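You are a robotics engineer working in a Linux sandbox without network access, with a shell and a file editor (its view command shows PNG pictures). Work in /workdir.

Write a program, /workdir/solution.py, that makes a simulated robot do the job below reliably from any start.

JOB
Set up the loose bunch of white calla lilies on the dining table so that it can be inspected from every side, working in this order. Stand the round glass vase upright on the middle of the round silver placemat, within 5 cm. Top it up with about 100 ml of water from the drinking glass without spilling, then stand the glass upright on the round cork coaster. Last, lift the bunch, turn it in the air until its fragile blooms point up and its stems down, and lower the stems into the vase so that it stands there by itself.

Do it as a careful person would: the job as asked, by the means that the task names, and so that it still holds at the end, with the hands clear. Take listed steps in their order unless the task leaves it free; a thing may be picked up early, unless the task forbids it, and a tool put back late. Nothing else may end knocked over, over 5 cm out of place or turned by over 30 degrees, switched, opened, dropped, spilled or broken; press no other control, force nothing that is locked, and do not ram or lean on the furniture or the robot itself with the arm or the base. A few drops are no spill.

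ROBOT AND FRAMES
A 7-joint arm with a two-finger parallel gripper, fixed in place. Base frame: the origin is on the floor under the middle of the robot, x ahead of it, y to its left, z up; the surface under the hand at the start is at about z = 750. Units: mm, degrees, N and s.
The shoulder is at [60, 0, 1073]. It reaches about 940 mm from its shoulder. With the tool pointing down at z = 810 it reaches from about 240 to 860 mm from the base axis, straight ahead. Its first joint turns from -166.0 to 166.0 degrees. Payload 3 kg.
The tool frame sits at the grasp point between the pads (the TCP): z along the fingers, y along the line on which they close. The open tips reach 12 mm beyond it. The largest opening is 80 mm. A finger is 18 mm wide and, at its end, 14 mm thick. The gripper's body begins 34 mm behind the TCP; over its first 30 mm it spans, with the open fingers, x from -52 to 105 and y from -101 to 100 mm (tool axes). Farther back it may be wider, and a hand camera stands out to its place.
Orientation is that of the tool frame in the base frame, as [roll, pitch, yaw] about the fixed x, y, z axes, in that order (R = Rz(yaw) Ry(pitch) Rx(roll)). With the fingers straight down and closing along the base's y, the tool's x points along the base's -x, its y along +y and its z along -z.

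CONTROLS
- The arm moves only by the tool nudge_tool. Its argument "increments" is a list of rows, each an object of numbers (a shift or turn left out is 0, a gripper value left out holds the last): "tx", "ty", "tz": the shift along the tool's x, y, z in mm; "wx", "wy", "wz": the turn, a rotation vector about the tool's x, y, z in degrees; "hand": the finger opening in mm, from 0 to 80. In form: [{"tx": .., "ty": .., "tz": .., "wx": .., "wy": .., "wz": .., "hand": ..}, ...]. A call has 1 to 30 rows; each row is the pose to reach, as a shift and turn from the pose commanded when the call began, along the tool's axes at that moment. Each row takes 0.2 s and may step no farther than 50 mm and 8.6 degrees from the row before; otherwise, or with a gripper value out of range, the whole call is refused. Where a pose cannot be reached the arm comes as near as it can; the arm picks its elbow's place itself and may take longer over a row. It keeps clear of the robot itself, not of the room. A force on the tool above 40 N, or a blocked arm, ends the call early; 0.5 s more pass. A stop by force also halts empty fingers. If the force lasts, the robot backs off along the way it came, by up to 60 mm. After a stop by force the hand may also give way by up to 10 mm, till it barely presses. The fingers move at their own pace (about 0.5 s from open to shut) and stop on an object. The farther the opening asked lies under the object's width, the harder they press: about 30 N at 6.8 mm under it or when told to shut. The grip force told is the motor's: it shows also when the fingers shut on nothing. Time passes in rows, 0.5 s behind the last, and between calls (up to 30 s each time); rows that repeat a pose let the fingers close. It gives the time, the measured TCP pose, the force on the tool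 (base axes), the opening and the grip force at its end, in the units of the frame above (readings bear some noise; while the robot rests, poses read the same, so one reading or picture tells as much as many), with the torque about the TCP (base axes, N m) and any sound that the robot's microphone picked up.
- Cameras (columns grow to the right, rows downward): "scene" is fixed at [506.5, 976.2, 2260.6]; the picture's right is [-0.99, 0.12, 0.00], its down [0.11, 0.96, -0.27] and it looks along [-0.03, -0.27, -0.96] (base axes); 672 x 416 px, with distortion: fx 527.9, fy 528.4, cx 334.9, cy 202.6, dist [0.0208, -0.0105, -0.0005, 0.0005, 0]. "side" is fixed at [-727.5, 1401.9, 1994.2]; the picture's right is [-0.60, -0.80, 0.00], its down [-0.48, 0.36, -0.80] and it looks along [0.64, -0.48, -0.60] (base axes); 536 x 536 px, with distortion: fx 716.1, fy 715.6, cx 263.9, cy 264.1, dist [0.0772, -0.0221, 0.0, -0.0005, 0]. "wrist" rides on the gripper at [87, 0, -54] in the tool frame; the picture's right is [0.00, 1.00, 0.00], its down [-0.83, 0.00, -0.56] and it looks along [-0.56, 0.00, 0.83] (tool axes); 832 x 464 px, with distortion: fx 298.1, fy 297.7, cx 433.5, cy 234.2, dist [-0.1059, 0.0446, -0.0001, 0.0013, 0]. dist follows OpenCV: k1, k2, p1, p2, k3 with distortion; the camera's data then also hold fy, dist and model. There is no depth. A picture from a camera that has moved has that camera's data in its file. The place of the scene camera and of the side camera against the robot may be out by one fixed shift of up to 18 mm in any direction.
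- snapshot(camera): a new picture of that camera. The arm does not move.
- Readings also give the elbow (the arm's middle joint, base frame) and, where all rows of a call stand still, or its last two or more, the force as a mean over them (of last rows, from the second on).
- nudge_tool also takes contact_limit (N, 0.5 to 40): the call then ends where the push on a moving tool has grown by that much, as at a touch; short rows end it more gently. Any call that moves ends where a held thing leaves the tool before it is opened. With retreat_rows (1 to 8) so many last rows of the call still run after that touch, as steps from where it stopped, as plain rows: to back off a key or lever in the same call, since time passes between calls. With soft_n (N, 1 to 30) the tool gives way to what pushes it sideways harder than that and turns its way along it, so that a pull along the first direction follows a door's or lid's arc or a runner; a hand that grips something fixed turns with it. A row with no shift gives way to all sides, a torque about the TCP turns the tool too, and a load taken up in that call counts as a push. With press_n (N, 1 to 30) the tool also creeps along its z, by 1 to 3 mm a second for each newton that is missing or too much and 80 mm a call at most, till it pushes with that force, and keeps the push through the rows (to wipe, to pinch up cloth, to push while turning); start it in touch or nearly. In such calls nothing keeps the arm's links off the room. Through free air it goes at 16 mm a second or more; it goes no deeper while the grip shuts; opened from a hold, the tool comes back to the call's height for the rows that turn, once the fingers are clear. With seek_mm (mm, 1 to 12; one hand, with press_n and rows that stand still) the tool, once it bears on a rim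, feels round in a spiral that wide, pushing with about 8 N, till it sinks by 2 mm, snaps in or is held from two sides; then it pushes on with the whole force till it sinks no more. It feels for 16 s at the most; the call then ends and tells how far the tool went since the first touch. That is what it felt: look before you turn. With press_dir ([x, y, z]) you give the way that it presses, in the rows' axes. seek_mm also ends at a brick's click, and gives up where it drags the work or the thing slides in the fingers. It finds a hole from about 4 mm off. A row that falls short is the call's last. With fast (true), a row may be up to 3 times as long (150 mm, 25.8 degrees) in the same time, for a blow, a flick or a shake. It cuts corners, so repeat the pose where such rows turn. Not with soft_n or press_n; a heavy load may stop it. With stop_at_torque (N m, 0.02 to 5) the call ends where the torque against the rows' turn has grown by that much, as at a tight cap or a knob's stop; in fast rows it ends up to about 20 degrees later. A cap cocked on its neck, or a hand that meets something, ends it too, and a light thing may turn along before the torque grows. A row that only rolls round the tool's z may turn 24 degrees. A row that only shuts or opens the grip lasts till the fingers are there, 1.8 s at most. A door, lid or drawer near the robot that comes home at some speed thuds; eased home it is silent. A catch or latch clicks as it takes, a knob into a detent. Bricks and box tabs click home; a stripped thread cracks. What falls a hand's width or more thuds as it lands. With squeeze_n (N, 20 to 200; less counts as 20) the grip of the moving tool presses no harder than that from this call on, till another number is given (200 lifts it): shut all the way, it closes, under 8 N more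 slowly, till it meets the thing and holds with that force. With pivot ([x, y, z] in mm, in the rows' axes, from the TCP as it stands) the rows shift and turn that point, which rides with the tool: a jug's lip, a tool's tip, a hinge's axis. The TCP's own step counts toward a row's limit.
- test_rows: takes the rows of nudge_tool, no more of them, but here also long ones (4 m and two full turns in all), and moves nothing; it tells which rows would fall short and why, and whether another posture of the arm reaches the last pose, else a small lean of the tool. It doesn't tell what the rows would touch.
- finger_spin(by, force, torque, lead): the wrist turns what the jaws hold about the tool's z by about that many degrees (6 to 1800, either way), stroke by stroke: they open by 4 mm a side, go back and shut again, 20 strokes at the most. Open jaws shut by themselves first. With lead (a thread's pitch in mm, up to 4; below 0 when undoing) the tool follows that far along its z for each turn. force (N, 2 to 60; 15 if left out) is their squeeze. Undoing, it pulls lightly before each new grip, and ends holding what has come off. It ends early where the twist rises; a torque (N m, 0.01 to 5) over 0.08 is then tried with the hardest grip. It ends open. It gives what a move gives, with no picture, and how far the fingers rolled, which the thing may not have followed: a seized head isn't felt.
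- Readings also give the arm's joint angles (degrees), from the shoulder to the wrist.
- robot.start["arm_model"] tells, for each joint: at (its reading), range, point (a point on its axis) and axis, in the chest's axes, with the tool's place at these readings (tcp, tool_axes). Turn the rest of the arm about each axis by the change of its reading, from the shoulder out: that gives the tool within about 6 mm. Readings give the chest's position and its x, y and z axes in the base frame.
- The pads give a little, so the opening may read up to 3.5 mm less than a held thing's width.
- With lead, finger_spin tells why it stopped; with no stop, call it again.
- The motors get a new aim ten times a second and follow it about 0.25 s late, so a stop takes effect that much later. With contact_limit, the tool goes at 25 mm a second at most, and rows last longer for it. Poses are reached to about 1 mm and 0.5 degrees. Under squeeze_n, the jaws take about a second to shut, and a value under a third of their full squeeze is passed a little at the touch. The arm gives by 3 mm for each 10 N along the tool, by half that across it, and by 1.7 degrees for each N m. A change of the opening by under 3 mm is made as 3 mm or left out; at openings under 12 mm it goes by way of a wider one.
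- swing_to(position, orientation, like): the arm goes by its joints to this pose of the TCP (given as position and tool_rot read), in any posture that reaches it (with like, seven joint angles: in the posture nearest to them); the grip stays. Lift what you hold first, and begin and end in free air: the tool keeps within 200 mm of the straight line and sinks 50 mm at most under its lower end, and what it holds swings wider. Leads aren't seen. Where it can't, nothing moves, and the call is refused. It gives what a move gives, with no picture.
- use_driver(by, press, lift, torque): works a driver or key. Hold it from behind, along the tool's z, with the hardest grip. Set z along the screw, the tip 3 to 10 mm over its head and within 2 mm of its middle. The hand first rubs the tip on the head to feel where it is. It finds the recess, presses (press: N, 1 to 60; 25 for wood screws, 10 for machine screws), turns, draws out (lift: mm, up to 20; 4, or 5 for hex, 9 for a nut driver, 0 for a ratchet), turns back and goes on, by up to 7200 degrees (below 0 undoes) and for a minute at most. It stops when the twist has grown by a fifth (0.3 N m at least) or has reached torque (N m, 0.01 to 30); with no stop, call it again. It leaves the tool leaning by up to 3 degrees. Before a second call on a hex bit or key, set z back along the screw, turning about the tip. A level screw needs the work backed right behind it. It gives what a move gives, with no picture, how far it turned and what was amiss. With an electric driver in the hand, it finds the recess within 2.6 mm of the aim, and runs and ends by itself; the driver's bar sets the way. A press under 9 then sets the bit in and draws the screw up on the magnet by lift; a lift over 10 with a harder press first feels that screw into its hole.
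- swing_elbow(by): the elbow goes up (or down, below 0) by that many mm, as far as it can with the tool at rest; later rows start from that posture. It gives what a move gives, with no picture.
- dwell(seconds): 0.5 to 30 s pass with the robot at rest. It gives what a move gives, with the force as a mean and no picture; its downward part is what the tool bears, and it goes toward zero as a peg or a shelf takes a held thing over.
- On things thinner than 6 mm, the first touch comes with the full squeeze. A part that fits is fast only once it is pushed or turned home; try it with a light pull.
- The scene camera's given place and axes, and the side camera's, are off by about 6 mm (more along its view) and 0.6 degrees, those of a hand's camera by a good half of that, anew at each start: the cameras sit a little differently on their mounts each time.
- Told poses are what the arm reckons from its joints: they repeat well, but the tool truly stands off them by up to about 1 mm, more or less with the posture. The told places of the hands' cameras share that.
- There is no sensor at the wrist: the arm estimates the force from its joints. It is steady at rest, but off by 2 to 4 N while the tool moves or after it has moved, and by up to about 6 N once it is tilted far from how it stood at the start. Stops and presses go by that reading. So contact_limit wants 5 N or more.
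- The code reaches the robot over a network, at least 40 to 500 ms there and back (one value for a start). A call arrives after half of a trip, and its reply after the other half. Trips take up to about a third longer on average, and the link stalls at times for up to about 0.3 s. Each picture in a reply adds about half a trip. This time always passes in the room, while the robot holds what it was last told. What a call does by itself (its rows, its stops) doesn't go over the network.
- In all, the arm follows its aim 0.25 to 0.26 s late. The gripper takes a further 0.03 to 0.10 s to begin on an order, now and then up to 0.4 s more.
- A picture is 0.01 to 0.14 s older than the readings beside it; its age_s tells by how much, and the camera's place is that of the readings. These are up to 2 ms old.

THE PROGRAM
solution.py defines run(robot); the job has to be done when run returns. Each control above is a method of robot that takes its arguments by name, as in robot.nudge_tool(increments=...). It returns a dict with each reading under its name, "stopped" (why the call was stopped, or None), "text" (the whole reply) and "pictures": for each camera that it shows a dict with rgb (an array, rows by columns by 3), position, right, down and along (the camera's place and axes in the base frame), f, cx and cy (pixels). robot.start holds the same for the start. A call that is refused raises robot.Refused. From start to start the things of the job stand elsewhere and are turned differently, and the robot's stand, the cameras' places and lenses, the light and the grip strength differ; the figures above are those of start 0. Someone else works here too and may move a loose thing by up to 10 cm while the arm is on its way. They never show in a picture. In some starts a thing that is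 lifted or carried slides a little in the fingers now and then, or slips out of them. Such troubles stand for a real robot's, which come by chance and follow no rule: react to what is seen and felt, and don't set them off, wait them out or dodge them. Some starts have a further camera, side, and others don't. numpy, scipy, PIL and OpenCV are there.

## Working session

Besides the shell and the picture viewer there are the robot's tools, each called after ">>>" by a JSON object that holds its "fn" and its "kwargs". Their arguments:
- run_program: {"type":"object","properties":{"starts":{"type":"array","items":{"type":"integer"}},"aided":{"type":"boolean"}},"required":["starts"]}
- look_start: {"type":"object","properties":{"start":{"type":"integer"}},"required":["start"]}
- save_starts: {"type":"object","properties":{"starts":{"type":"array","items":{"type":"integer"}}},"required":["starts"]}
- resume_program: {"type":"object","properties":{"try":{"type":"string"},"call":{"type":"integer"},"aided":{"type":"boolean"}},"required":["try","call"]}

Start 0 reads:
time: 0.0
position: [431.9, 294.3, 1128.2]
tool_rot: [180.0, 0.0, -180.0]
force: [0.0, 0.0, 0.0]
moment: [0.0, 0.0, 0.0]
finger_gap: 80.0
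grip_force: 0.2
joint angles: [36.6, -14.8, 1.6, 126.4, 0.4, 68.4, 38.1]
elbow: [57.8, 0.9, 1400.0]
chest position: [0.1, 0.2, 1073.0]
chest axes: [[1.0, -0.0002, 0.0], [0.0002, 1.0, 0.0], [0.0, 0.0, 1.0]]
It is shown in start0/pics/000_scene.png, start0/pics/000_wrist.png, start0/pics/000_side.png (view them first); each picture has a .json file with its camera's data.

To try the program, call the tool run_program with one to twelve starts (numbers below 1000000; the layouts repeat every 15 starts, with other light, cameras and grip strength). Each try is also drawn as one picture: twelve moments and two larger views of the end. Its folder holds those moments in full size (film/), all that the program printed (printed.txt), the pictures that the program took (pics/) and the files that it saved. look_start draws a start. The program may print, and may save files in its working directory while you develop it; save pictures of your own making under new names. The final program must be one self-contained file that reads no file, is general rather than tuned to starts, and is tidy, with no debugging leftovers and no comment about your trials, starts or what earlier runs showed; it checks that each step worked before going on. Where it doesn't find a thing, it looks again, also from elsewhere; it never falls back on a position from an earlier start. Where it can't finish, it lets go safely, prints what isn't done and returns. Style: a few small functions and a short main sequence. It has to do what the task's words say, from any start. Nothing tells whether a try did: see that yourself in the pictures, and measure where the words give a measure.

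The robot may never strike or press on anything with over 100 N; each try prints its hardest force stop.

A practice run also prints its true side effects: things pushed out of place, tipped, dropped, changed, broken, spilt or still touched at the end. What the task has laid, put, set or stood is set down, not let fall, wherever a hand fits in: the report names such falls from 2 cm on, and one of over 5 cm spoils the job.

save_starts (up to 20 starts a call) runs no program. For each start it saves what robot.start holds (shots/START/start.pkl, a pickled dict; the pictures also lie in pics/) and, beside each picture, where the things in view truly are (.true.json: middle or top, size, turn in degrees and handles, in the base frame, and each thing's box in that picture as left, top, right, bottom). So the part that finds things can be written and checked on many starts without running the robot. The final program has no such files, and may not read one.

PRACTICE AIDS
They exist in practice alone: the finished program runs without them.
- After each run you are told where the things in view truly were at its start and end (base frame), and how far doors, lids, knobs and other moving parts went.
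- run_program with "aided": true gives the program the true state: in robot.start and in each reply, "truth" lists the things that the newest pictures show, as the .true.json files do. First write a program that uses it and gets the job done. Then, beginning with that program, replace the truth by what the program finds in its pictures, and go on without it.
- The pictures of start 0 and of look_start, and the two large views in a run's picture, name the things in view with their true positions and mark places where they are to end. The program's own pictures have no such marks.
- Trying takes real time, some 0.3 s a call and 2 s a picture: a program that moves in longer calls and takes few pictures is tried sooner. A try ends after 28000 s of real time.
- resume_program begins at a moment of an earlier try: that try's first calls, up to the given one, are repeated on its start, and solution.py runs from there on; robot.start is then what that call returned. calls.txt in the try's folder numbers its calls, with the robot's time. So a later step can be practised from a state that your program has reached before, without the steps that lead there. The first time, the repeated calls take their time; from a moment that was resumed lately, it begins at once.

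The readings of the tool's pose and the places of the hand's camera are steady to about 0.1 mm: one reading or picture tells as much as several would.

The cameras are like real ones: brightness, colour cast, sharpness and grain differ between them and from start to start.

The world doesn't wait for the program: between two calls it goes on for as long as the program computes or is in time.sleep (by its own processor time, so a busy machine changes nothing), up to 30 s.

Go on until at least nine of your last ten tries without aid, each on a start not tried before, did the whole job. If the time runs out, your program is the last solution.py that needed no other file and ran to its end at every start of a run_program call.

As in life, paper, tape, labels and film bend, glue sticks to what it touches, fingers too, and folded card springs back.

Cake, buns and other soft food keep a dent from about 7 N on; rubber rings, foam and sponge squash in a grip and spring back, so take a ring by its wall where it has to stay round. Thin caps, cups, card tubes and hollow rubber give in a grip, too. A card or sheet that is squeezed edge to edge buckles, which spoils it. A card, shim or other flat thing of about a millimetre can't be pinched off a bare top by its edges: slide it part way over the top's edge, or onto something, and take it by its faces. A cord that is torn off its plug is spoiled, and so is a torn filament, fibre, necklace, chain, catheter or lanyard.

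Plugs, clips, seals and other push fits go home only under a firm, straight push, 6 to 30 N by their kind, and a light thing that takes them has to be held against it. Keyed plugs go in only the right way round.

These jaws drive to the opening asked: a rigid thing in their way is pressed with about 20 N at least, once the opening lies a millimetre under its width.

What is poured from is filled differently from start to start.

```bash
cd /workdir; ls -laR . | head -60; for f in start0/pics/*.json; do echo $f; cat $f; echo; done; nproc; free -g; python3 -V; pip list 2>/dev/null
```

```text
.:
total 16
drwxr-xr-x  4 agent agent 4096 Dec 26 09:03 .
drwxr-xr-x 22 root  root  4096 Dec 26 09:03 ..
drwxr-xr-x  2 agent agent 4096 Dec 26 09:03 pics
drwxr-xr-x  3 agent agent 4096 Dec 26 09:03 start0

./pics:
total 8
drwxr-xr-x 2 agent agent 4096 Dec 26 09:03 .
drwxr-xr-x 4 agent agent 4096 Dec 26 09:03 ..

./start0:
total 12
drwxr-xr-x 3 agent agent 4096 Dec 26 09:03 .
drwxr-xr-x 4 agent agent 4096 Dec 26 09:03 ..
drwxr-xr-x 2 agent agent 4096 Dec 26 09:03 pics

./start0/pics:
total 1460
drwxr-xr-x 2 agent agent   4096 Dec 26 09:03 .
drwxr-xr-x 3 agent agent   4096 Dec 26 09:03 ..
-rw-r--r-- 1 agent agent    274 Jan  1  1970 000_scene.json
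-rw-r--r-- 1 agent agent 425426 Jan  1  1970 000_scene.png
-rw-r--r-- 1 agent agent    275 Jan  1  1970 000_side.json
-rw-r--r-- 1 agent agent 403498 Jan  1  1970 000_side.png
-rw-r--r-- 1 agent agent    273 Jan  1  1970 000_wrist.json
-rw-r--r-- 1 agent agent 639910 Jan  1  1970 000_wrist.png
start0/pics/000_scene.json
{"position": [506.5, 976.2, 2260.6], "right": [-0.993, 0.1178, 0.0], "down": [0.1135, 0.9566, -0.2685], "along": [-0.0316, -0.2667, -0.9633], "f": 527.9, "cx": 334.9, "cy": 202.6, "fy": 528.4, "dist": [0.0208, -0.0105, -0.0005, 0.0005, 0], "model": "radial", "age_s": 0.041}
start0/pics/000_side.json
{"position": [-727.5, 1401.9, 1994.2], "right": [-0.6034, -0.7974, 0.0], "down": [-0.4822, 0.3649, -0.7964], "along": [0.6351, -0.4806, -0.6047], "f": 716.1, "cx": 263.9, "cy": 264.1, "fy": 715.6, "dist": [0.0772, -0.0221, 0.0, -0.0005, 0], "model": "radial", "age_s": 0.048}
start0/pics/000_wrist.json
{"position": [346.2, 295.0, 1181.0], "right": [-0.0008, 1.0, -0.001], "down": [0.8269, 0.0012, 0.5623], "along": [0.5623, -0.0003, -0.8269], "f": 298.1, "cx": 433.5, "cy": 234.2, "fy": 297.7, "dist": [-0.1059, 0.0446, -0.0001, 0.0013, 0], "model": "radial", "age_s": 0.024}
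2
               total        used        free      shared  buff/cache   available
Mem:               3           0           3           0           0           3
Swap:              0           0           0
Python 3.13.15
```

View /workdir/start0/pics/000_scene.png

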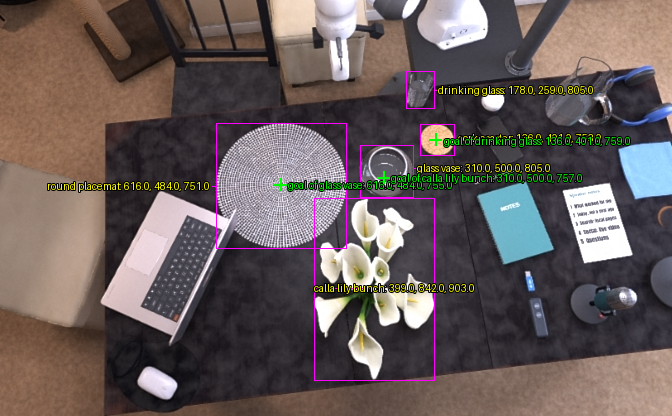

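View /workdir/start0/pics/000_wrist.png

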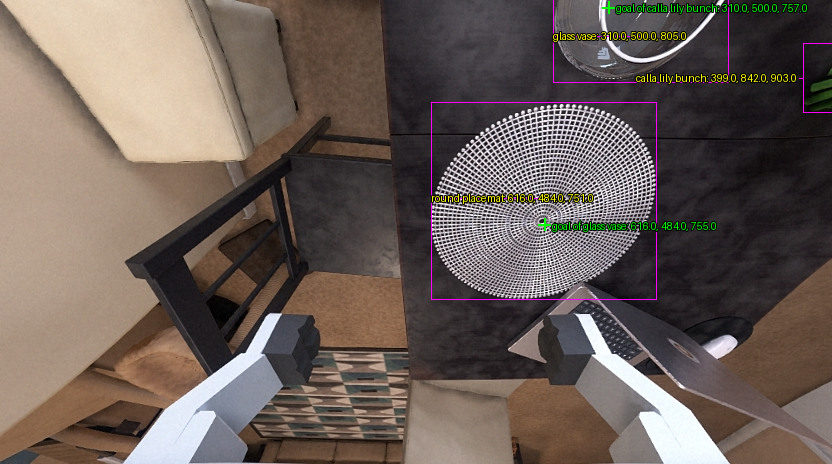

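View /workdir/start0/pics/000_side.png

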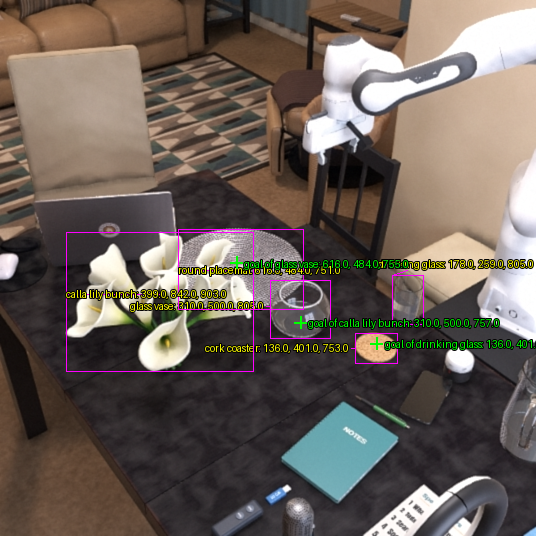

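>>> {"fn": "save_starts", "kwargs": {"starts": [0,1,2,3,4,5,6,7,8,9,10,11,12,13,14]}}

```text
shots/0: start.pkl, pics/000_scene.true.json, pics/000_wrist.true.json, pics/000_side.true.json
shots/1: start.pkl, pics/000_scene.true.json, pics/000_wrist.true.json, pics/000_side.true.json
shots/2: start.pkl, pics/000_scene.true.json, pics/000_wrist.true.json, pics/000_side.true.json
shots/3: start.pkl, pics/000_scene.true.json, pics/000_wrist.true.json, pics/000_side.true.json
shots/4: start.pkl, pics/000_scene.true.json, pics/000_wrist.true.json, pics/000_side.true.json
shots/5: start.pkl, pics/000_scene.true.json, pics/000_wrist.true.json, pics/000_side.true.json
shots/6: start.pkl, pics/000_scene.true.json, pics/000_wrist.true.json, pics/000_side.true.json
shots/7: start.pkl, pics/000_scene.true.json, pics/000_wrist.true.json, pics/000_side.true.json
shots/8: start.pkl, pics/000_scene.true.json, pics/000_wrist.true.json, pics/000_side.true.json
shots/9: start.pkl, pics/000_scene.true.json, pics/000_wrist.true.json, pics/000_side.true.json
shots/10: start.pkl, pics/000_scene.true.json, pics/000_wrist.true.json, pics/000_side.true.json
shots/11: start.pkl, pics/000_scene.true.json, pics/000_wrist.true.json, pics/000_side.true.json
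shots/12: start.pkl, pics/000_scene.true.json, pics/000_wrist.true.json, pics/000_side.true.json
shots/13: start.pkl, pics/000_scene.true.json, pics/000_wrist.true.json, pics/000_side.true.json
shots/14: start.pkl, pics/000_scene.true.json, pics/000_wrist.true.json, pics/000_side.true.json
```

```bash
cd /workdir; ls -R shots/0; cat shots/0/pics/000_scene.true.json; echo; python3 -c "
import pickle
s=pickle.load(open('shots/0/start.pkl','rb'))
for k,v in s.items():
    if k=='pictures':
        for c,p in v.items(): print(c,{a:(b if a!='rgb' else b.shape) for a,b in p.items()})
    else: print(k,':',v)
"; python3 -c "
import numpy, scipy, cv2, PIL; print(numpy.__version__, scipy.__version__, cv2.__version__, PIL.__version__)
try:
    import matplotlib; print('mpl')
except Exception as e: print(e)
"
```

```text
shots/0:
pics
start.pkl

shots/0/pics:
000_scene.json
000_scene.png
000_scene.true.json
000_side.json
000_side.png
000_side.true.json
000_wrist.json
000_wrist.png
000_wrist.true.json
{"time_s": 0.0, "things": [{"name": "glass vase", "centre": [310.0, 500.0, 805.0], "size": [151.0, 151.0, 109.0], "yaw": -90.0, "tilt": 0, "foot_top_z": [750.0, 859.0], "box": [360, 145, 413, 197]}, {"name": "round placemat", "centre": [616.0, 484.0, 751.0], "size": [386.0, 386.0, 2.0], "yaw": -90.0, "tilt": 0, "foot_top_z": [750.0, 752.0], "box": [216, 123, 346, 248]}, {"name": "drinking glass", "centre": [178.0, 259.0, 805.0], "size": [72.0, 70.0, 110.0], "yaw": -179.0, "tilt": 0, "foot_top_z": [750.0, 860.0], "box": [406, 71, 434, 108]}, {"name": "cork coaster", "centre": [136.0, 401.0, 753.0], "size": [100.0, 100.0, 6.0], "yaw": -156.0, "tilt": 0, "foot_top_z": [750.0, 756.0], "box": [420, 124, 454, 155]}, {"name": "calla lily bunch", "centre": [399.0, 842.0, 903.0], "size": [415.0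, 293.0, 311.0], "yaw": -90.0, "tilt": 0, "foot_top_z": [747.0, 1058.0], "box": [314, 198, 434, 380]}, {"name": "glass vase", "top": [310.0, 500.0, 757.0], "size": [72.0, 72.0], "yaw": -90.0}]}
stopped : None
text : time: 0.0
position: [431.9, 294.3, 1128.2]
tool_rot: [180.0, 0.0, -180.0]
force: [0.0, 0.0, 0.0]
moment: [0.0, 0.0, 0.0]
finger_gap: 80.0
grip_force: 0.2
joint angles: [36.6, -14.8, 1.6, 126.4, 0.4, 68.4, 38.1]
elbow: [57.8, 0.9, 1400.0]
chest position: [0.1, 0.2, 1073.0]
chest axes: [[1.0, -0.0002, 0.0], [0.0002, 1.0, 0.0], [0.0, 0.0, 1.0]]
time : 0.0
position : [431.9, 294.3, 1128.2]
tool_rot : [180.0, 0.0, -180.0]
force : [0.0, 0.0, 0.0]
moment : [0.0, 0.0, 0.0]
finger_gap : 80.0
grip_force : 0.2
joint angles : [36.6, -14.8, 1.6, 126.4, 0.4, 68.4, 38.1]
elbow : [57.8, 0.9, 1400.0]
chest position : [0.1, 0.2, 1073.0]
chest axes : [[1.0, -0.0002, 0.0], [0.0002, 1.0, 0.0], [0.0, 0.0, 1.0]]
scene {'position': array([ 506.5,  976.2, 2260.6]), 'right': array([-0.993 ,  0.1178,  0.    ]), 'down': array([ 0.1135,  0.9566, -0.2685]), 'along': array([-0.0316, -0.2667, -0.9633]), 'f': 527.9, 'cx': 334.9, 'cy': 202.6, 'fy': 528.4, 'dist': array([ 0.0208, -0.0105, -0.0005,  0.0005,  0.    ]), 'model': 'radial', 'age_s': 0.041, 'rgb': (416, 672, 3)}
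wrist {'position': array([ 346.2,  295. , 1181. ]), 'right': array([-8.e-04,  1.e+00, -1.e-03]), 'down': array([0.8269, 0.0012, 0.5623]), 'along': array([ 5.623e-01, -3.000e-04, -8.269e-01]), 'f': 298.1, 'cx': 433.5, 'cy': 234.2, 'fy': 297.7, 'dist': array([-1.059e-01,  4.460e-02, -1.000e-04,  1.300e-03,  0.000e+00]), 'model': 'radial', 'age_s': 0.024, 'rgb': (464, 832, 3)}
side {'position': array([-727.5, 1401.9, 1994.2]), 'right': array([-0.6034, -0.7974,  0.    ]), 'down': array([-0.4822,  0.3649, -0.7964]), 'along': array([ 0.6351, -0.4806, -0.6047]), 'f': 716.1, 'cx': 263.9, 'cy': 264.1, 'fy': 715.6, 'dist': array([ 0.0772, -0.0221,  0.    , -0.0005,  0.    ]), 'model': 'radial', 'age_s': 0.048, 'rgb': (536, 536, 3)}
arm_model : {'at': [36.64, -14.8, 1.6, 126.4, 0.39, 68.4, 38.06], 'range': [[-164.0, 164.0], [-99.0, 99.0], [-164.0, 164.0], [6.0, 174.0], [-164.0, 164.0], [-33.0, 179.0], [-209.0, 119.0]], 'point': [[60.0, 0.0, 0.0], [60.0, 0.0, 0.0], [-4.8, -48.2, 305.5], [57.8, 1.2, 326.6], [362.6, 240.4, 261.9], [362.6, 240.4, 261.9], [432.0, 294.5, 154.9]], 'axis': [[0.0, 0.0, 1.0], [-0.5968, 0.8024, 0.0], [-0.205, -0.1525, 0.9668], [-0.6181, 0.786, -0.0071], [0.7324, 0.5727, -0.3682], [-0.6162, 0.7876, -0.0008], [0.0004, -0.0007, -1.0]], 'slides': [False, False, False, False, False, False, False], 'tcp': [432.0, 294.4, 54.9], 'tool_axes': [[-1.0, 0.0005, -0.0004], [0.0005, 1.0, -0.0007], [0.0004, -0.0007, -1.0]]}
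2.3.5 1.16.1 4.12.0 12.3.0
No module named 'matplotlib'
```

```bash
cd /workdir; mkdir -p dev; cat > dev/list.py <<'E'
import pickle, json, numpy as np, cv2
for i in range(15):
    s=pickle.load(open(f'shots/{i}/start.pkl','rb'))
    print('---',i,s['position'],s['tool_rot'],s['joint angles'],s['chest position'],list(s['pictures']), s['pictures']['scene']['position'], s['pictures']['scene']['rgb'].shape, s['pictures']['scene']['f'], s['pictures']['wrist']['rgb'].shape, s['pictures']['wrist']['f'])
    t=json.load(open(f'shots/{i}/pics/000_scene.true.json'))
    for th in t['things']:
        print('   ',{k:v for k,v in th.items() if k!='box'})
E
python3 dev/list.py
```

```text
--- 0 [431.9, 294.3, 1128.2] [180.0, 0.0, -180.0] [36.6, -14.8, 1.6, 126.4, 0.4, 68.4, 38.1] [0.1, 0.2, 1073.0] ['scene', 'wrist', 'side'] [ 506.5  976.2 2260.6] (416, 672, 3) 527.9 (464, 832, 3) 298.1
    {'name': 'glass vase', 'centre': [310.0, 500.0, 805.0], 'size': [151.0, 151.0, 109.0], 'yaw': -90.0, 'tilt': 0, 'foot_top_z': [750.0, 859.0]}
    {'name': 'round placemat', 'centre': [616.0, 484.0, 751.0], 'size': [386.0, 386.0, 2.0], 'yaw': -90.0, 'tilt': 0, 'foot_top_z': [750.0, 752.0]}
    {'name': 'drinking glass', 'centre': [178.0, 259.0, 805.0], 'size': [72.0, 70.0, 110.0], 'yaw': -179.0, 'tilt': 0, 'foot_top_z': [750.0, 860.0]}
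    {'name': 'cork coaster', 'centre': [136.0, 401.0, 753.0], 'size': [100.0, 100.0, 6.0], 'yaw': -156.0, 'tilt': 0, 'foot_top_z': [750.0, 756.0]}
    {'name': 'calla lily bunch', 'centre': [399.0, 842.0, 903.0], 'size': [415.0, 293.0, 311.0], 'yaw': -90.0, 'tilt': 0, 'foot_top_z': [747.0, 1058.0]}
    {'name': 'glass vase', 'top': [310.0, 500.0, 757.0], 'size': [72.0, 72.0], 'yaw': -90.0}
--- 1 [330.7, 426.4, 1152.6] [-180.0, 0.1, -179.9] [56.2, -10.1, 1.3, 117.9, 0.2, 72.1, 57.3] [0.0, -0.0, 1073.2] ['scene', 'wrist', 'side'] [ 504.6  941.2 2291.6] (416, 672, 3) 567.0 (464, 832, 3) 298.1
    {'name': 'glass vase', 'centre': [260.0, 550.0, 805.0], 'size': [151.0, 151.0, 109.0], 'yaw': -90.0, 'tilt': 0, 'foot_top_z': [750.0, 859.0]}
    {'name': 'round placemat', 'centre': [566.0, 534.0, 751.0], 'size': [386.0, 386.0, 2.0], 'yaw': -90.0, 'tilt': 0, 'foot_top_z': [750.0, 752.0]}
    {'name': 'drinking glass', 'centre': [262.0, 411.0, 805.0], 'size': [72.0, 70.0, 110.0], 'yaw': 7.0, 'tilt': 0, 'foot_top_z': [750.0, 860.0]}
    {'name': 'cork coaster', 'centre': [93.0, 424.0, 753.0], 'size': [100.0, 100.0, 6.0], 'yaw': 134.0, 'tilt': 0, 'foot_top_z': [750.0, 756.0]}
    {'name': 'calla lily bunch', 'centre': [349.0, 892.0, 903.0], 'size': [415.0, 293.0, 311.0], 'yaw': -90.0, 'tilt': 0, 'foot_top_z': [747.0, 1058.0]}
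    {'name': 'glass vase', 'top': [260.0, 550.0, 757.0], 'size': [72.0, 72.0], 'yaw': -90.0}
--- 2 [137.1, 540.7, 1130.9] [179.9, 0.0, 180.0] [80.1, -2.5, 1.8, 112.6, 0.1, 69.7, 81.8] [0.1, -0.2, 1073.1] ['scene', 'wrist', 'side'] [ 440.9  301.8 1901. ] (416, 672, 3) 323.3 (464, 832, 3) 298.1
    {'name': 'glass vase', 'centre': [210.0, 500.0, 805.0], 'size': [151.0, 151.0, 109.0], 'yaw': -90.0, 'tilt': 0, 'foot_top_z': [750.0, 859.0]}
    {'name': 'round placemat', 'centre': [516.0, 484.0, 751.0], 'size': [386.0, 386.0, 2.0], 'yaw': -90.0, 'tilt': 0, 'foot_top_z': [750.0, 752.0]}
    {'name': 'drinking glass', 'centre': [44.0, 427.0, 805.0], 'size': [72.0, 70.0, 110.0], 'yaw': -70.0, 'tilt': 0, 'foot_top_z': [750.0, 860.0]}
    {'name': 'cork coaster', 'centre': [120.0, 286.0, 753.0], 'size': [100.0, 100.0, 6.0], 'yaw': -64.0, 'tilt': 0, 'foot_top_z': [750.0, 756.0]}
    {'name': 'calla lily bunch', 'centre': [299.0, 842.0, 903.0], 'size': [415.0, 293.0, 311.0], 'yaw': -90.0, 'tilt': 0, 'foot_top_z': [747.0, 1058.0]}
    {'name': 'glass vase', 'top': [210.0, 500.0, 757.0], 'size': [72.0, 72.0], 'yaw': -90.0}
--- 3 [328.9, 223.2, 1154.1] [-180.0, 0.0, 180.0] [42.6, -38.3, -2.3, 142.1, -1.5, 76.3, 41.2] [-0.2, 0.0, 1072.8] ['scene', 'wrist', 'side'] [ 654.  1074.7 2262.6] (416, 672, 3) 567.0 (464, 832, 3) 298.1
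    {'name': 'glass vase', 'centre': [310.0, 500.0, 805.0], 'size': [151.0, 151.0, 109.0], 'yaw': -90.0, 'tilt': 0, 'foot_top_z': [750.0, 859.0]}
    {'name': 'round placemat', 'centre': [616.0, 484.0, 751.0], 'size': [386.0, 386.0, 2.0], 'yaw': -90.0, 'tilt': 0, 'foot_top_z': [750.0, 752.0]}
    {'name': 'drinking glass', 'centre': [257.0, 369.0, 805.0], 'size': [72.0, 70.0, 110.0], 'yaw': -83.0, 'tilt': 0, 'foot_top_z': [750.0, 860.0]}
    {'name': 'cork coaster', 'centre': [107.0, 312.0, 753.0], 'size': [100.0, 100.0, 6.0], 'yaw': 43.0, 'tilt': 0, 'foot_top_z': [750.0, 756.0]}
    {'name': 'calla lily bunch', 'centre': [399.0, 842.0, 903.0], 'size': [415.0, 293.0, 311.0], 'yaw': -90.0, 'tilt': 0, 'foot_top_z': [747.0, 1058.0]}
    {'name': 'glass vase', 'top': [310.0, 500.0, 757.0], 'size': [72.0, 72.0], 'yaw': -90.0}
--- 4 [65.3, 379.3, 1098.1] [-179.9, 0.0, 180.0] [71.4, -32.4, 15.8, 145.0, 9.1, 66.7, 81.2] [0.2, 0.0, 1073.1] ['scene', 'wrist', 'side'] [ 435.3  468.7 1946.3] (416, 672, 3) 302.7 (464, 832, 3) 298.1
    {'name': 'glass vase', 'centre': [210.0, 500.0, 805.0], 'size': [151.0, 151.0, 109.0], 'yaw': -90.0, 'tilt': 0, 'foot_top_z': [750.0, 859.0]}
    {'name': 'round placemat', 'centre': [516.0, 484.0, 751.0], 'size': [386.0, 386.0, 2.0], 'yaw': -90.0, 'tilt': 0, 'foot_top_z': [750.0, 752.0]}
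    {'name': 'drinking glass', 'centre': [199.0, 349.0, 805.0], 'size': [72.0, 70.0, 110.0], 'yaw': -82.0, 'tilt': 0, 'foot_top_z': [750.0, 860.0]}
    {'name': 'cork coaster', 'centre': [33.0, 465.0, 753.0], 'size': [100.0, 100.0, 6.0], 'yaw': -82.0, 'tilt': 0, 'foot_top_z': [750.0, 756.0]}
    {'name': 'calla lily bunch', 'centre': [299.0, 842.0, 903.0], 'size': [415.0, 293.0, 311.0], 'yaw': -90.0, 'tilt': 0, 'foot_top_z': [747.0, 1058.0]}
    {'name': 'glass vase', 'top': [210.0, 500.0, 757.0], 'size': [72.0, 72.0], 'yaw': -90.0}
    {'name': 'dial', 'centre': [-140.0, 310.0, 798.0], 'moves': 'turns', 'axis': [0.0, 0.0, -1.0], 'pivot': [-140.0, 310.0, 789.0], 'now': 0.0, 'shut_open': [0.0, 355.0]}
    {'name': 'kitchen timer', 'centre': [-140.0, 310.0, 767.0], 'size': [62.0, 62.0, 34.0], 'yaw': 180.0, 'tilt': 0, 'foot_top_z': [750.0, 784.0]}
    {'name': 'mobile phone', 'centre': [-150.0, 425.0, 754.0], 'size': [73.0, 152.0, 9.0], 'yaw': -159.0, 'tilt': 0, 'foot_top_z': [750.0, 759.0]}
    {'name': 'pen', 'centre': [-120.0, 535.0, 755.0], 'size': [142.0, 12.0, 10.0], 'yaw': 12.0, 'tilt': 0, 'foot_top_z': [750.0, 760.0]}
--- 5 [276.4, -416.6, 1114.4] [-180.0, 0.0, 180.0] [-60.3, -15.3, -2.0, 128.9, -0.6, 66.4, -62.0] [-0.0, -0.0, 1073.0] ['scene', 'wrist', 'side'] [1149.6 -426.2 2219.9] (416, 672, 3) 564.6 (464, 832, 3) 298.1
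    {'name': 'glass vase', 'centre': [500.0, -160.0, 805.0], 'size': [151.0, 151.0, 109.0], 'yaw': 180.0, 'tilt': 0, 'foot_top_z': [750.0, 859.0]}
    {'name': 'round placemat', 'centre': [484.0, -466.0, 751.0], 'size': [386.0, 386.0, 2.0], 'yaw': 180.0, 'tilt': 0, 'foot_top_z': [750.0, 752.0]}
    {'name': 'drinking glass', 'centre': [354.0, -152.0, 805.0], 'size': [72.0, 70.0, 110.0], 'yaw': 58.0, 'tilt': 0, 'foot_top_z': [750.0, 860.0]}
    {'name': 'cork coaster', 'centre': [341.0, 45.0, 753.0], 'size': [100.0, 100.0, 6.0], 'yaw': 174.0, 'tilt': 0, 'foot_top_z': [750.0, 756.0]}
    {'name': 'calla lily bunch', 'centre': [842.0, -249.0, 903.0], 'size': [415.0, 293.0, 311.0], 'yaw': 180.0, 'tilt': 0, 'foot_top_z': [747.0, 1058.0]}
    {'name': 'glass vase', 'top': [500.0, -160.0, 757.0], 'size': [72.0, 72.0], 'yaw': 180.0}
--- 6 [339.7, 445.2, 1091.5] [180.0, 0.0, 180.0] [57.6, -4.6, 0.2, 120.9, 0.0, 63.6, 57.9] [0.2, -0.1, 1072.9] ['scene', 'wrist', 'side'] [ 207.1  932.1 1876.9] (416, 672, 3) 343.3 (464, 832, 3) 298.1
    {'name': 'glass vase', 'centre': [260.0, 500.0, 805.0], 'size': [151.0, 151.0, 109.0], 'yaw': -90.0, 'tilt': 0, 'foot_top_z': [750.0, 859.0]}
    {'name': 'round placemat', 'centre': [566.0, 484.0, 751.0], 'size': [386.0, 386.0, 2.0], 'yaw': -90.0, 'tilt': 0, 'foot_top_z': [750.0, 752.0]}
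    {'name': 'drinking glass', 'centre': [264.0, 275.0, 805.0], 'size': [72.0, 70.0, 110.0], 'yaw': -96.0, 'tilt': 0, 'foot_top_z': [750.0, 860.0]}
    {'name': 'cork coaster', 'centre': [119.0, 475.0, 753.0], 'size': [100.0, 100.0, 6.0], 'yaw': 91.0, 'tilt': 0, 'foot_top_z': [750.0, 756.0]}
    {'name': 'calla lily bunch', 'centre': [349.0, 842.0, 903.0], 'size': [415.0, 293.0, 311.0], 'yaw': -90.0, 'tilt': 0, 'foot_top_z': [747.0, 1058.0]}
    {'name': 'glass vase', 'top': [260.0, 500.0, 757.0], 'size': [72.0, 72.0], 'yaw': -90.0}
--- 7 [150.7, 501.6, 1107.6] [-180.0, 0.0, 180.0] [79.1, -8.0, 0.7, 122.3, 0.1, 65.7, 79.7] [0.1, -0.2, 1073.1] ['scene', 'wrist', 'side'] [ 761.5  801.2 2241.1] (416, 672, 3) 567.0 (464, 832, 3) 298.1
    {'name': 'glass vase', 'centre': [210.0, 500.0, 805.0], 'size': [151.0, 151.0, 109.0], 'yaw': -90.0, 'tilt': 0, 'foot_top_z': [750.0, 859.0]}
    {'name': 'round placemat', 'centre': [516.0, 484.0, 751.0], 'size': [386.0, 386.0, 2.0], 'yaw': -90.0, 'tilt': 0, 'foot_top_z': [750.0, 752.0]}
    {'name': 'drinking glass', 'centre': [58.0, 333.0, 805.0], 'size': [72.0, 70.0, 110.0], 'yaw': -18.0, 'tilt': 0, 'foot_top_z': [750.0, 860.0]}
    {'name': 'cork coaster', 'centre': [30.0, 477.0, 753.0], 'size': [100.0, 100.0, 6.0], 'yaw': -11.0, 'tilt': 0, 'foot_top_z': [750.0, 756.0]}
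    {'name': 'calla lily bunch', 'centre': [299.0, 842.0, 903.0], 'size': [415.0, 293.0, 311.0], 'yaw': -90.0, 'tilt': 0, 'foot_top_z': [747.0, 1058.0]}
    {'name': 'glass vase', 'top': [210.0, 500.0, 757.0], 'size': [72.0, 72.0], 'yaw': -90.0}
    {'name': 'pen', 'centre': [-120.0, 535.0, 755.0], 'size': [142.0, 12.0, 10.0], 'yaw': 12.0, 'tilt': 0, 'foot_top_z': [750.0, 760.0]}
--- 8 [94.6, 372.5, 1167.8] [-180.0, 0.0, 180.0] [74.9, -34.0, 7.8, 136.7, 4.5, 77.1, 80.4] [0.1, 0.1, 1073.1] ['scene', 'wrist', 'side'] [ 491.8  623.1 1965.1] (416, 672, 3) 433.1 (464, 832, 3) 298.1
    {'name': 'glass vase', 'centre': [260.0, 500.0, 805.0], 'size': [151.0, 151.0, 109.0], 'yaw': -90.0, 'tilt': 0, 'foot_top_z': [750.0, 859.0]}
    {'name': 'round placemat', 'centre': [566.0, 484.0, 751.0], 'size': [386.0, 386.0, 2.0], 'yaw': -90.0, 'tilt': 0, 'foot_top_z': [750.0, 752.0]}
    {'name': 'drinking glass', 'centre': [254.0, 293.0, 805.0], 'size': [72.0, 70.0, 110.0], 'yaw': -105.0, 'tilt': 0, 'foot_top_z': [750.0, 860.0]}
    {'name': 'cork coaster', 'centre': [79.0, 346.0, 753.0], 'size': [100.0, 100.0, 6.0], 'yaw': 18.0, 'tilt': 0, 'foot_top_z': [750.0, 756.0]}
    {'name': 'calla lily bunch', 'centre': [349.0, 842.0, 903.0], 'size': [415.0, 293.0, 311.0], 'yaw': -90.0, 'tilt': 0, 'foot_top_z': [747.0, 1058.0]}
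    {'name': 'glass vase', 'top': [260.0, 500.0, 757.0], 'size': [72.0, 72.0], 'yaw': -90.0}
    {'name': 'dial', 'centre': [-90.0, 310.0, 798.0], 'moves': 'turns', 'axis': [0.0, 0.0, -1.0], 'pivot': [-90.0, 310.0, 789.0], 'now': 0.0, 'shut_open': [0.0, 355.0]}
    {'name': 'kitchen timer', 'centre': [-90.0, 310.0, 767.0], 'size': [62.0, 62.0, 34.0], 'yaw': 180.0, 'tilt': 0, 'foot_top_z': [750.0, 784.0]}
--- 9 [-103.0, 474.1, 1151.6] [-180.0, 0.0, -180.0] [74.5, -12.6, 31.6, 118.6, 7.0, 72.4, 103.4] [0.2, -0.1, 1073.0] ['scene', 'wrist', 'side'] [ 452.2  806.9 1992.5] (416, 672, 3) 421.6 (464, 832, 3) 298.1
    {'name': 'glass vase', 'centre': [260.0, 500.0, 805.0], 'size': [151.0, 151.0, 109.0], 'yaw': -90.0, 'tilt': 0, 'foot_top_z': [750.0, 859.0]}
    {'name': 'round placemat', 'centre': [566.0, 484.0, 751.0], 'size': [386.0, 386.0, 2.0], 'yaw': -90.0, 'tilt': 0, 'foot_top_z': [750.0, 752.0]}
    {'name': 'drinking glass', 'centre': [259.0, 362.0, 805.0], 'size': [72.0, 70.0, 110.0], 'yaw': -43.0, 'tilt': 0, 'foot_top_z': [750.0, 860.0]}
    {'name': 'cork coaster', 'centre': [84.0, 404.0, 753.0], 'size': [100.0, 100.0, 6.0], 'yaw': -136.0, 'tilt': 0, 'foot_top_z': [750.0, 756.0]}
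    {'name': 'calla lily bunch', 'centre': [349.0, 842.0, 903.0], 'size': [415.0, 293.0, 311.0], 'yaw': -90.0, 'tilt': 0, 'foot_top_z': [747.0, 1058.0]}
    {'name': 'glass vase', 'top': [260.0, 500.0, 757.0], 'size': [72.0, 72.0], 'yaw': -90.0}
    {'name': 'dial', 'centre': [-90.0, 310.0, 798.0], 'moves': 'turns', 'axis': [0.0, 0.0, -1.0], 'pivot': [-90.0, 310.0, 789.0], 'now': 0.0, 'shut_open': [0.0, 355.0]}
    {'name': 'water jug', 'centre': [-320.0, 370.0, 855.0], 'size': [175.0, 119.0, 210.0], 'yaw': 110.0, 'tilt': 0, 'foot_top_z': [750.0, 960.0], 'handles': [[-348.0, 446.0, 884.0]]}
    {'name': 'mobile phone', 'centre': [-100.0, 425.0, 754.0], 'size': [73.0, 152.0, 9.0], 'yaw': -159.0, 'tilt': 0, 'foot_top_z': [750.0, 759.0]}
    {'name': 'pen', 'centre': [-70.0, 535.0, 755.0], 'size': [142.0, 12.0, 10.0], 'yaw': 12.0, 'tilt': 0, 'foot_top_z': [750.0, 760.0]}
    {'name': 'kitchen timer', 'centre': [-90.0, 310.0, 767.0], 'size': [62.0, 62.0, 34.0], 'yaw': 180.0, 'tilt': 0, 'foot_top_z': [750.0, 784.0]}
    {'name': 'notebook', 'centre': [-90.0, 680.0, 756.0], 'size': [155.0, 210.0, 13.0], 'yaw': -170.0, 'tilt': 0, 'foot_top_z': [750.0, 763.0]}
--- 10 [386.6, -39.0, 1175.4] [180.0, 0.1, -180.0] [-0.1, -42.5, -4.9, 141.4, -3.4, 80.9, -3.2] [-0.1, -0.1, 1073.0] ['scene', 'wrist', 'side'] [ 855.5 -569.1 2273.5] (416, 672, 3) 567.0 (464, 832, 3) 298.1
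    {'name': 'glass vase', 'centre': [500.0, -160.0, 805.0], 'size': [151.0, 151.0, 109.0], 'yaw': 180.0, 'tilt': 0, 'foot_top_z': [750.0, 859.0]}
    {'name': 'round placemat', 'centre': [484.0, -466.0, 751.0], 'size': [386.0, 386.0, 2.0], 'yaw': -180.0, 'tilt': 0, 'foot_top_z': [750.0, 752.0]}
    {'name': 'drinking glass', 'centre': [326.0, -155.0, 805.0], 'size': [72.0, 70.0, 110.0], 'yaw': 18.0, 'tilt': 0, 'foot_top_z': [750.0, 860.0]}
    {'name': 'cork coaster', 'centre': [388.0, 12.0, 753.0], 'size': [100.0, 100.0, 6.0], 'yaw': -42.0, 'tilt': 0, 'foot_top_z': [750.0, 756.0]}
    {'name': 'calla lily bunch', 'centre': [842.0, -249.0, 903.0], 'size': [415.0, 293.0, 311.0], 'yaw': 180.0, 'tilt': 0, 'foot_top_z': [747.0, 1058.0]}
    {'name': 'glass vase', 'top': [500.0, -160.0, 757.0], 'size': [72.0, 72.0], 'yaw': 180.0}
    {'name': 'dial', 'centre': [310.0, 190.0, 798.0], 'moves': 'turns', 'axis': [0.0, 0.0, -1.0], 'pivot': [310.0, 190.0, 789.0], 'now': 0.0, 'shut_open': [0.0, 355.0]}
--- 11 [90.6, 517.2, 1196.0] [180.0, 0.0, -180.0] [69.7, -8.4, 15.8, 109.4, 2.3, 78.7, 84.8] [-0.2, -0.1, 1073.1] ['scene', 'wrist', 'side'] [ 506.3  901.8 1938.3] (416, 672, 3) 400.4 (464, 832, 3) 298.1
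    {'name': 'glass vase', 'centre': [310.0, 500.0, 805.0], 'size': [151.0, 151.0, 109.0], 'yaw': -90.0, 'tilt': 0, 'foot_top_z': [750.0, 859.0]}
    {'name': 'round placemat', 'centre': [616.0, 484.0, 751.0], 'size': [386.0, 386.0, 2.0], 'yaw': -90.0, 'tilt': 0, 'foot_top_z': [750.0, 752.0]}
    {'name': 'drinking glass', 'centre': [356.0, 308.0, 805.0], 'size': [72.0, 70.0, 110.0], 'yaw': 96.0, 'tilt': 0, 'foot_top_z': [750.0, 860.0]}
    {'name': 'cork coaster', 'centre': [170.0, 303.0, 753.0], 'size': [100.0, 100.0, 6.0], 'yaw': 86.0, 'tilt': 0, 'foot_top_z': [750.0, 756.0]}
    {'name': 'calla lily bunch', 'centre': [399.0, 842.0, 903.0], 'size': [415.0, 293.0, 311.0], 'yaw': -90.0, 'tilt': 0, 'foot_top_z': [747.0, 1058.0]}
    {'name': 'glass vase', 'top': [310.0, 500.0, 757.0], 'size': [72.0, 72.0], 'yaw': -90.0}
--- 12 [380.1, -127.5, 1102.4] [180.0, 0.0, 180.0] [-20.8, -38.3, -0.8, 149.6, -0.5, 68.6, -21.2] [0.0, 0.1, 1073.1] ['scene', 'wrist', 'side'] [ 926.5  350.8 1934.3] (416, 672, 3) 353.2 (464, 832, 3) 298.1
    {'name': 'glass vase', 'centre': [750.0, 160.0, 805.0], 'size': [151.0, 151.0, 109.0], 'yaw': 0.0, 'tilt': 0, 'foot_top_z': [750.0, 859.0]}
    {'name': 'round placemat', 'centre': [766.0, 466.0, 751.0], 'size': [386.0, 386.0, 2.0], 'yaw': 0.0, 'tilt': 0, 'foot_top_z': [750.0, 752.0]}
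    {'name': 'drinking glass', 'centre': [944.0, -27.0, 805.0], 'size': [72.0, 70.0, 110.0], 'yaw': 171.0, 'tilt': 0, 'foot_top_z': [750.0, 860.0]}
    {'name': 'cork coaster', 'centre': [828.0, -59.0, 753.0], 'size': [100.0, 100.0, 6.0], 'yaw': -165.0, 'tilt': 0, 'foot_top_z': [750.0, 756.0]}
    {'name': 'calla lily bunch', 'centre': [408.0, 249.0, 903.0], 'size': [415.0, 293.0, 311.0], 'yaw': 0.0, 'tilt': 0, 'foot_top_z': [747.0, 1058.0]}
    {'name': 'glass vase', 'top': [750.0, 160.0, 757.0], 'size': [72.0, 72.0], 'yaw': 0.0}
    {'name': 'microphone head', 'centre': [320.0, -350.0, 892.0], 'handles': [[320.0, -350.0, 930.0]], 'moves': 'turns', 'axis': [-1.0, 0.0, 0.0], 'pivot': [320.0, -350.0, 870.0], 'now': 0.0, 'shut_open': [0.0, 60.0]}
    {'name': 'clicker next button', 'centre': [330.0, -200.0, 768.0], 'handles': [[330.0, -200.0, 770.0]], 'moves': 'slides', 'axis': [0.0, 0.0, -1.0], 'now': -0.0, 'shut_open': [0.0, 2.0]}
    {'name': 'clicker back button', 'centre': [306.0, -200.0, 768.0], 'handles': [[306.0, -200.0, 770.0]], 'moves': 'slides', 'axis': [0.0, 0.0, -1.0], 'now': -0.0, 'shut_open': [0.0, 2.0]}
    {'name': 'USB stick', 'centre': [400.0, -200.0, 754.0], 'size': [54.0, 17.0, 8.0], 'yaw': 0.0, 'tilt': 0, 'foot_top_z': [750.0, 758.0]}
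    {'name': 'slide clicker', 'centre': [300.0, -200.0, 759.0], 'size': [105.0, 34.0, 18.0], 'yaw': 0.0, 'tilt': 0, 'foot_top_z': [750.0, 768.0]}
    {'name': 'notebook', 'centre': [570.0, -190.0, 756.0], 'size': [155.0, 210.0, 13.0], 'yaw': -80.0, 'tilt': 0, 'foot_top_z': [750.0, 763.0]}
    {'name': 'desk microphone', 'centre': [320.0, -350.0, 813.0], 'size': [110.0, 110.0, 125.0], 'yaw': 0.0, 'tilt': 0, 'foot_top_z': [750.0, 875.0]}
    {'name': 'microphone mute button', 'centre': [286.0, -370.0, 767.0], 'handles': [[286.0, -370.0, 769.0]], 'moves': 'slides', 'axis': [0.0, 0.0, -1.0], 'now': -0.0, 'shut_open': [0.0, 2.0]}
--- 13 [333.2, 244.1, 1130.3] [-180.0, -0.1, 179.8] [53.7, -35.3, -10.1, 142.9, -6.0, 72.1, 47.5] [0.1, -0.0, 1073.1] ['scene', 'wrist', 'side'] [ 689.8 1078.7 2223. ] (416, 672, 3) 567.0 (464, 832, 3) 298.1
    {'name': 'glass vase', 'centre': [260.0, 500.0, 805.0], 'size': [151.0, 151.0, 109.0], 'yaw': -90.0, 'tilt': 0, 'foot_top_z': [750.0, 859.0]}
    {'name': 'round placemat', 'centre': [566.0, 484.0, 751.0], 'size': [386.0, 386.0, 2.0], 'yaw': -90.0, 'tilt': 0, 'foot_top_z': [750.0, 752.0]}
    {'name': 'drinking glass', 'centre': [114.0, 465.0, 805.0], 'size': [72.0, 70.0, 110.0], 'yaw': 114.0, 'tilt': 0, 'foot_top_z': [750.0, 860.0]}
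    {'name': 'cork coaster', 'centre': [148.0, 284.0, 753.0], 'size': [100.0, 100.0, 6.0], 'yaw': -136.0, 'tilt': 0, 'foot_top_z': [750.0, 756.0]}
    {'name': 'calla lily bunch', 'centre': [349.0, 842.0, 903.0], 'size': [415.0, 293.0, 311.0], 'yaw': -90.0, 'tilt': 0, 'foot_top_z': [747.0, 1058.0]}
--- 14 [353.4, 395.8, 1139.3] [180.0, 0.0, 180.0] [53.3, -12.0, 0.2, 121.8, 0.0, 70.1, 53.5] [0.1, -0.0, 1072.6] ['scene', 'wrist', 'side'] [ 466.7  919.1 1912. ] (416, 672, 3) 499.2 (464, 832, 3) 298.1
    {'name': 'glass vase', 'centre': [160.0, 500.0, 805.0], 'size': [151.0, 151.0, 109.0], 'yaw': -90.0, 'tilt': 0, 'foot_top_z': [750.0, 859.0]}
    {'name': 'round placemat', 'centre': [466.0, 484.0, 751.0], 'size': [386.0, 386.0, 2.0], 'yaw': -90.0, 'tilt': 0, 'foot_top_z': [750.0, 752.0]}
    {'name': 'drinking glass', 'centre': [151.0, 372.0, 805.0], 'size': [72.0, 70.0, 110.0], 'yaw': -176.0, 'tilt': 0, 'foot_top_z': [750.0, 860.0]}
    {'name': 'cork coaster', 'centre': [29.0, 334.0, 753.0], 'size': [100.0, 100.0, 6.0], 'yaw': 156.0, 'tilt': 0, 'foot_top_z': [750.0, 756.0]}
    {'name': 'calla lily bunch', 'centre': [249.0, 842.0, 903.0], 'size': [415.0, 293.0, 311.0], 'yaw': -90.0, 'tilt': 0, 'foot_top_z': [747.0, 1058.0]}
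    {'name': 'glass vase', 'top': [160.0, 500.0, 757.0], 'size': [72.0, 72.0], 'yaw': -90.0}
```

```bash
cd /workdir; cat > dev/mont.py <<'E'
import cv2, numpy as np, sys
def mont(files, cols, out, scale=1.0):
    ims=[cv2.imread(f) for f in files]
    h=max(i.shape[0] for i in ims); w=max(i.shape[1] for i in ims)
    rows=(len(ims)+cols-1)//cols
    M=np.zeros((rows*h,cols*w,3),np.uint8)
    for k,i in enumerate(ims):
        r,c=divmod(k,cols); M[r*h:r*h+i.shape[0],c*w:c*w+i.shape[1]]=i
        cv2.putText(M,files[k][-28:],(c*w+4,r*h+14),0,0.5,(0,255,255),1)
    if scale!=1: M=cv2.resize(M,None,fx=scale,fy=scale,interpolation=cv2.INTER_AREA)
    cv2.imwrite(out,M)
if __name__=='__main__':
    mont(sys.argv[4:],int(sys.argv[2]),sys.argv[1],float(sys.argv[3]))
E
python3 dev/mont.py dev/m_scene.png 3 1 $(for i in $(seq 0 14); do echo shots/$i/pics/000_scene.png; done)
python3 dev/mont.py dev/m_side.png 5 0.75 $(for i in $(seq 0 14); do echo shots/$i/pics/000_side.png; done)
python3 dev/mont.py dev/m_wrist.png 3 0.8 $(for i in $(seq 0 14); do echo shots/$i/pics/000_wrist.png; done)
```

```text
(no output)
```

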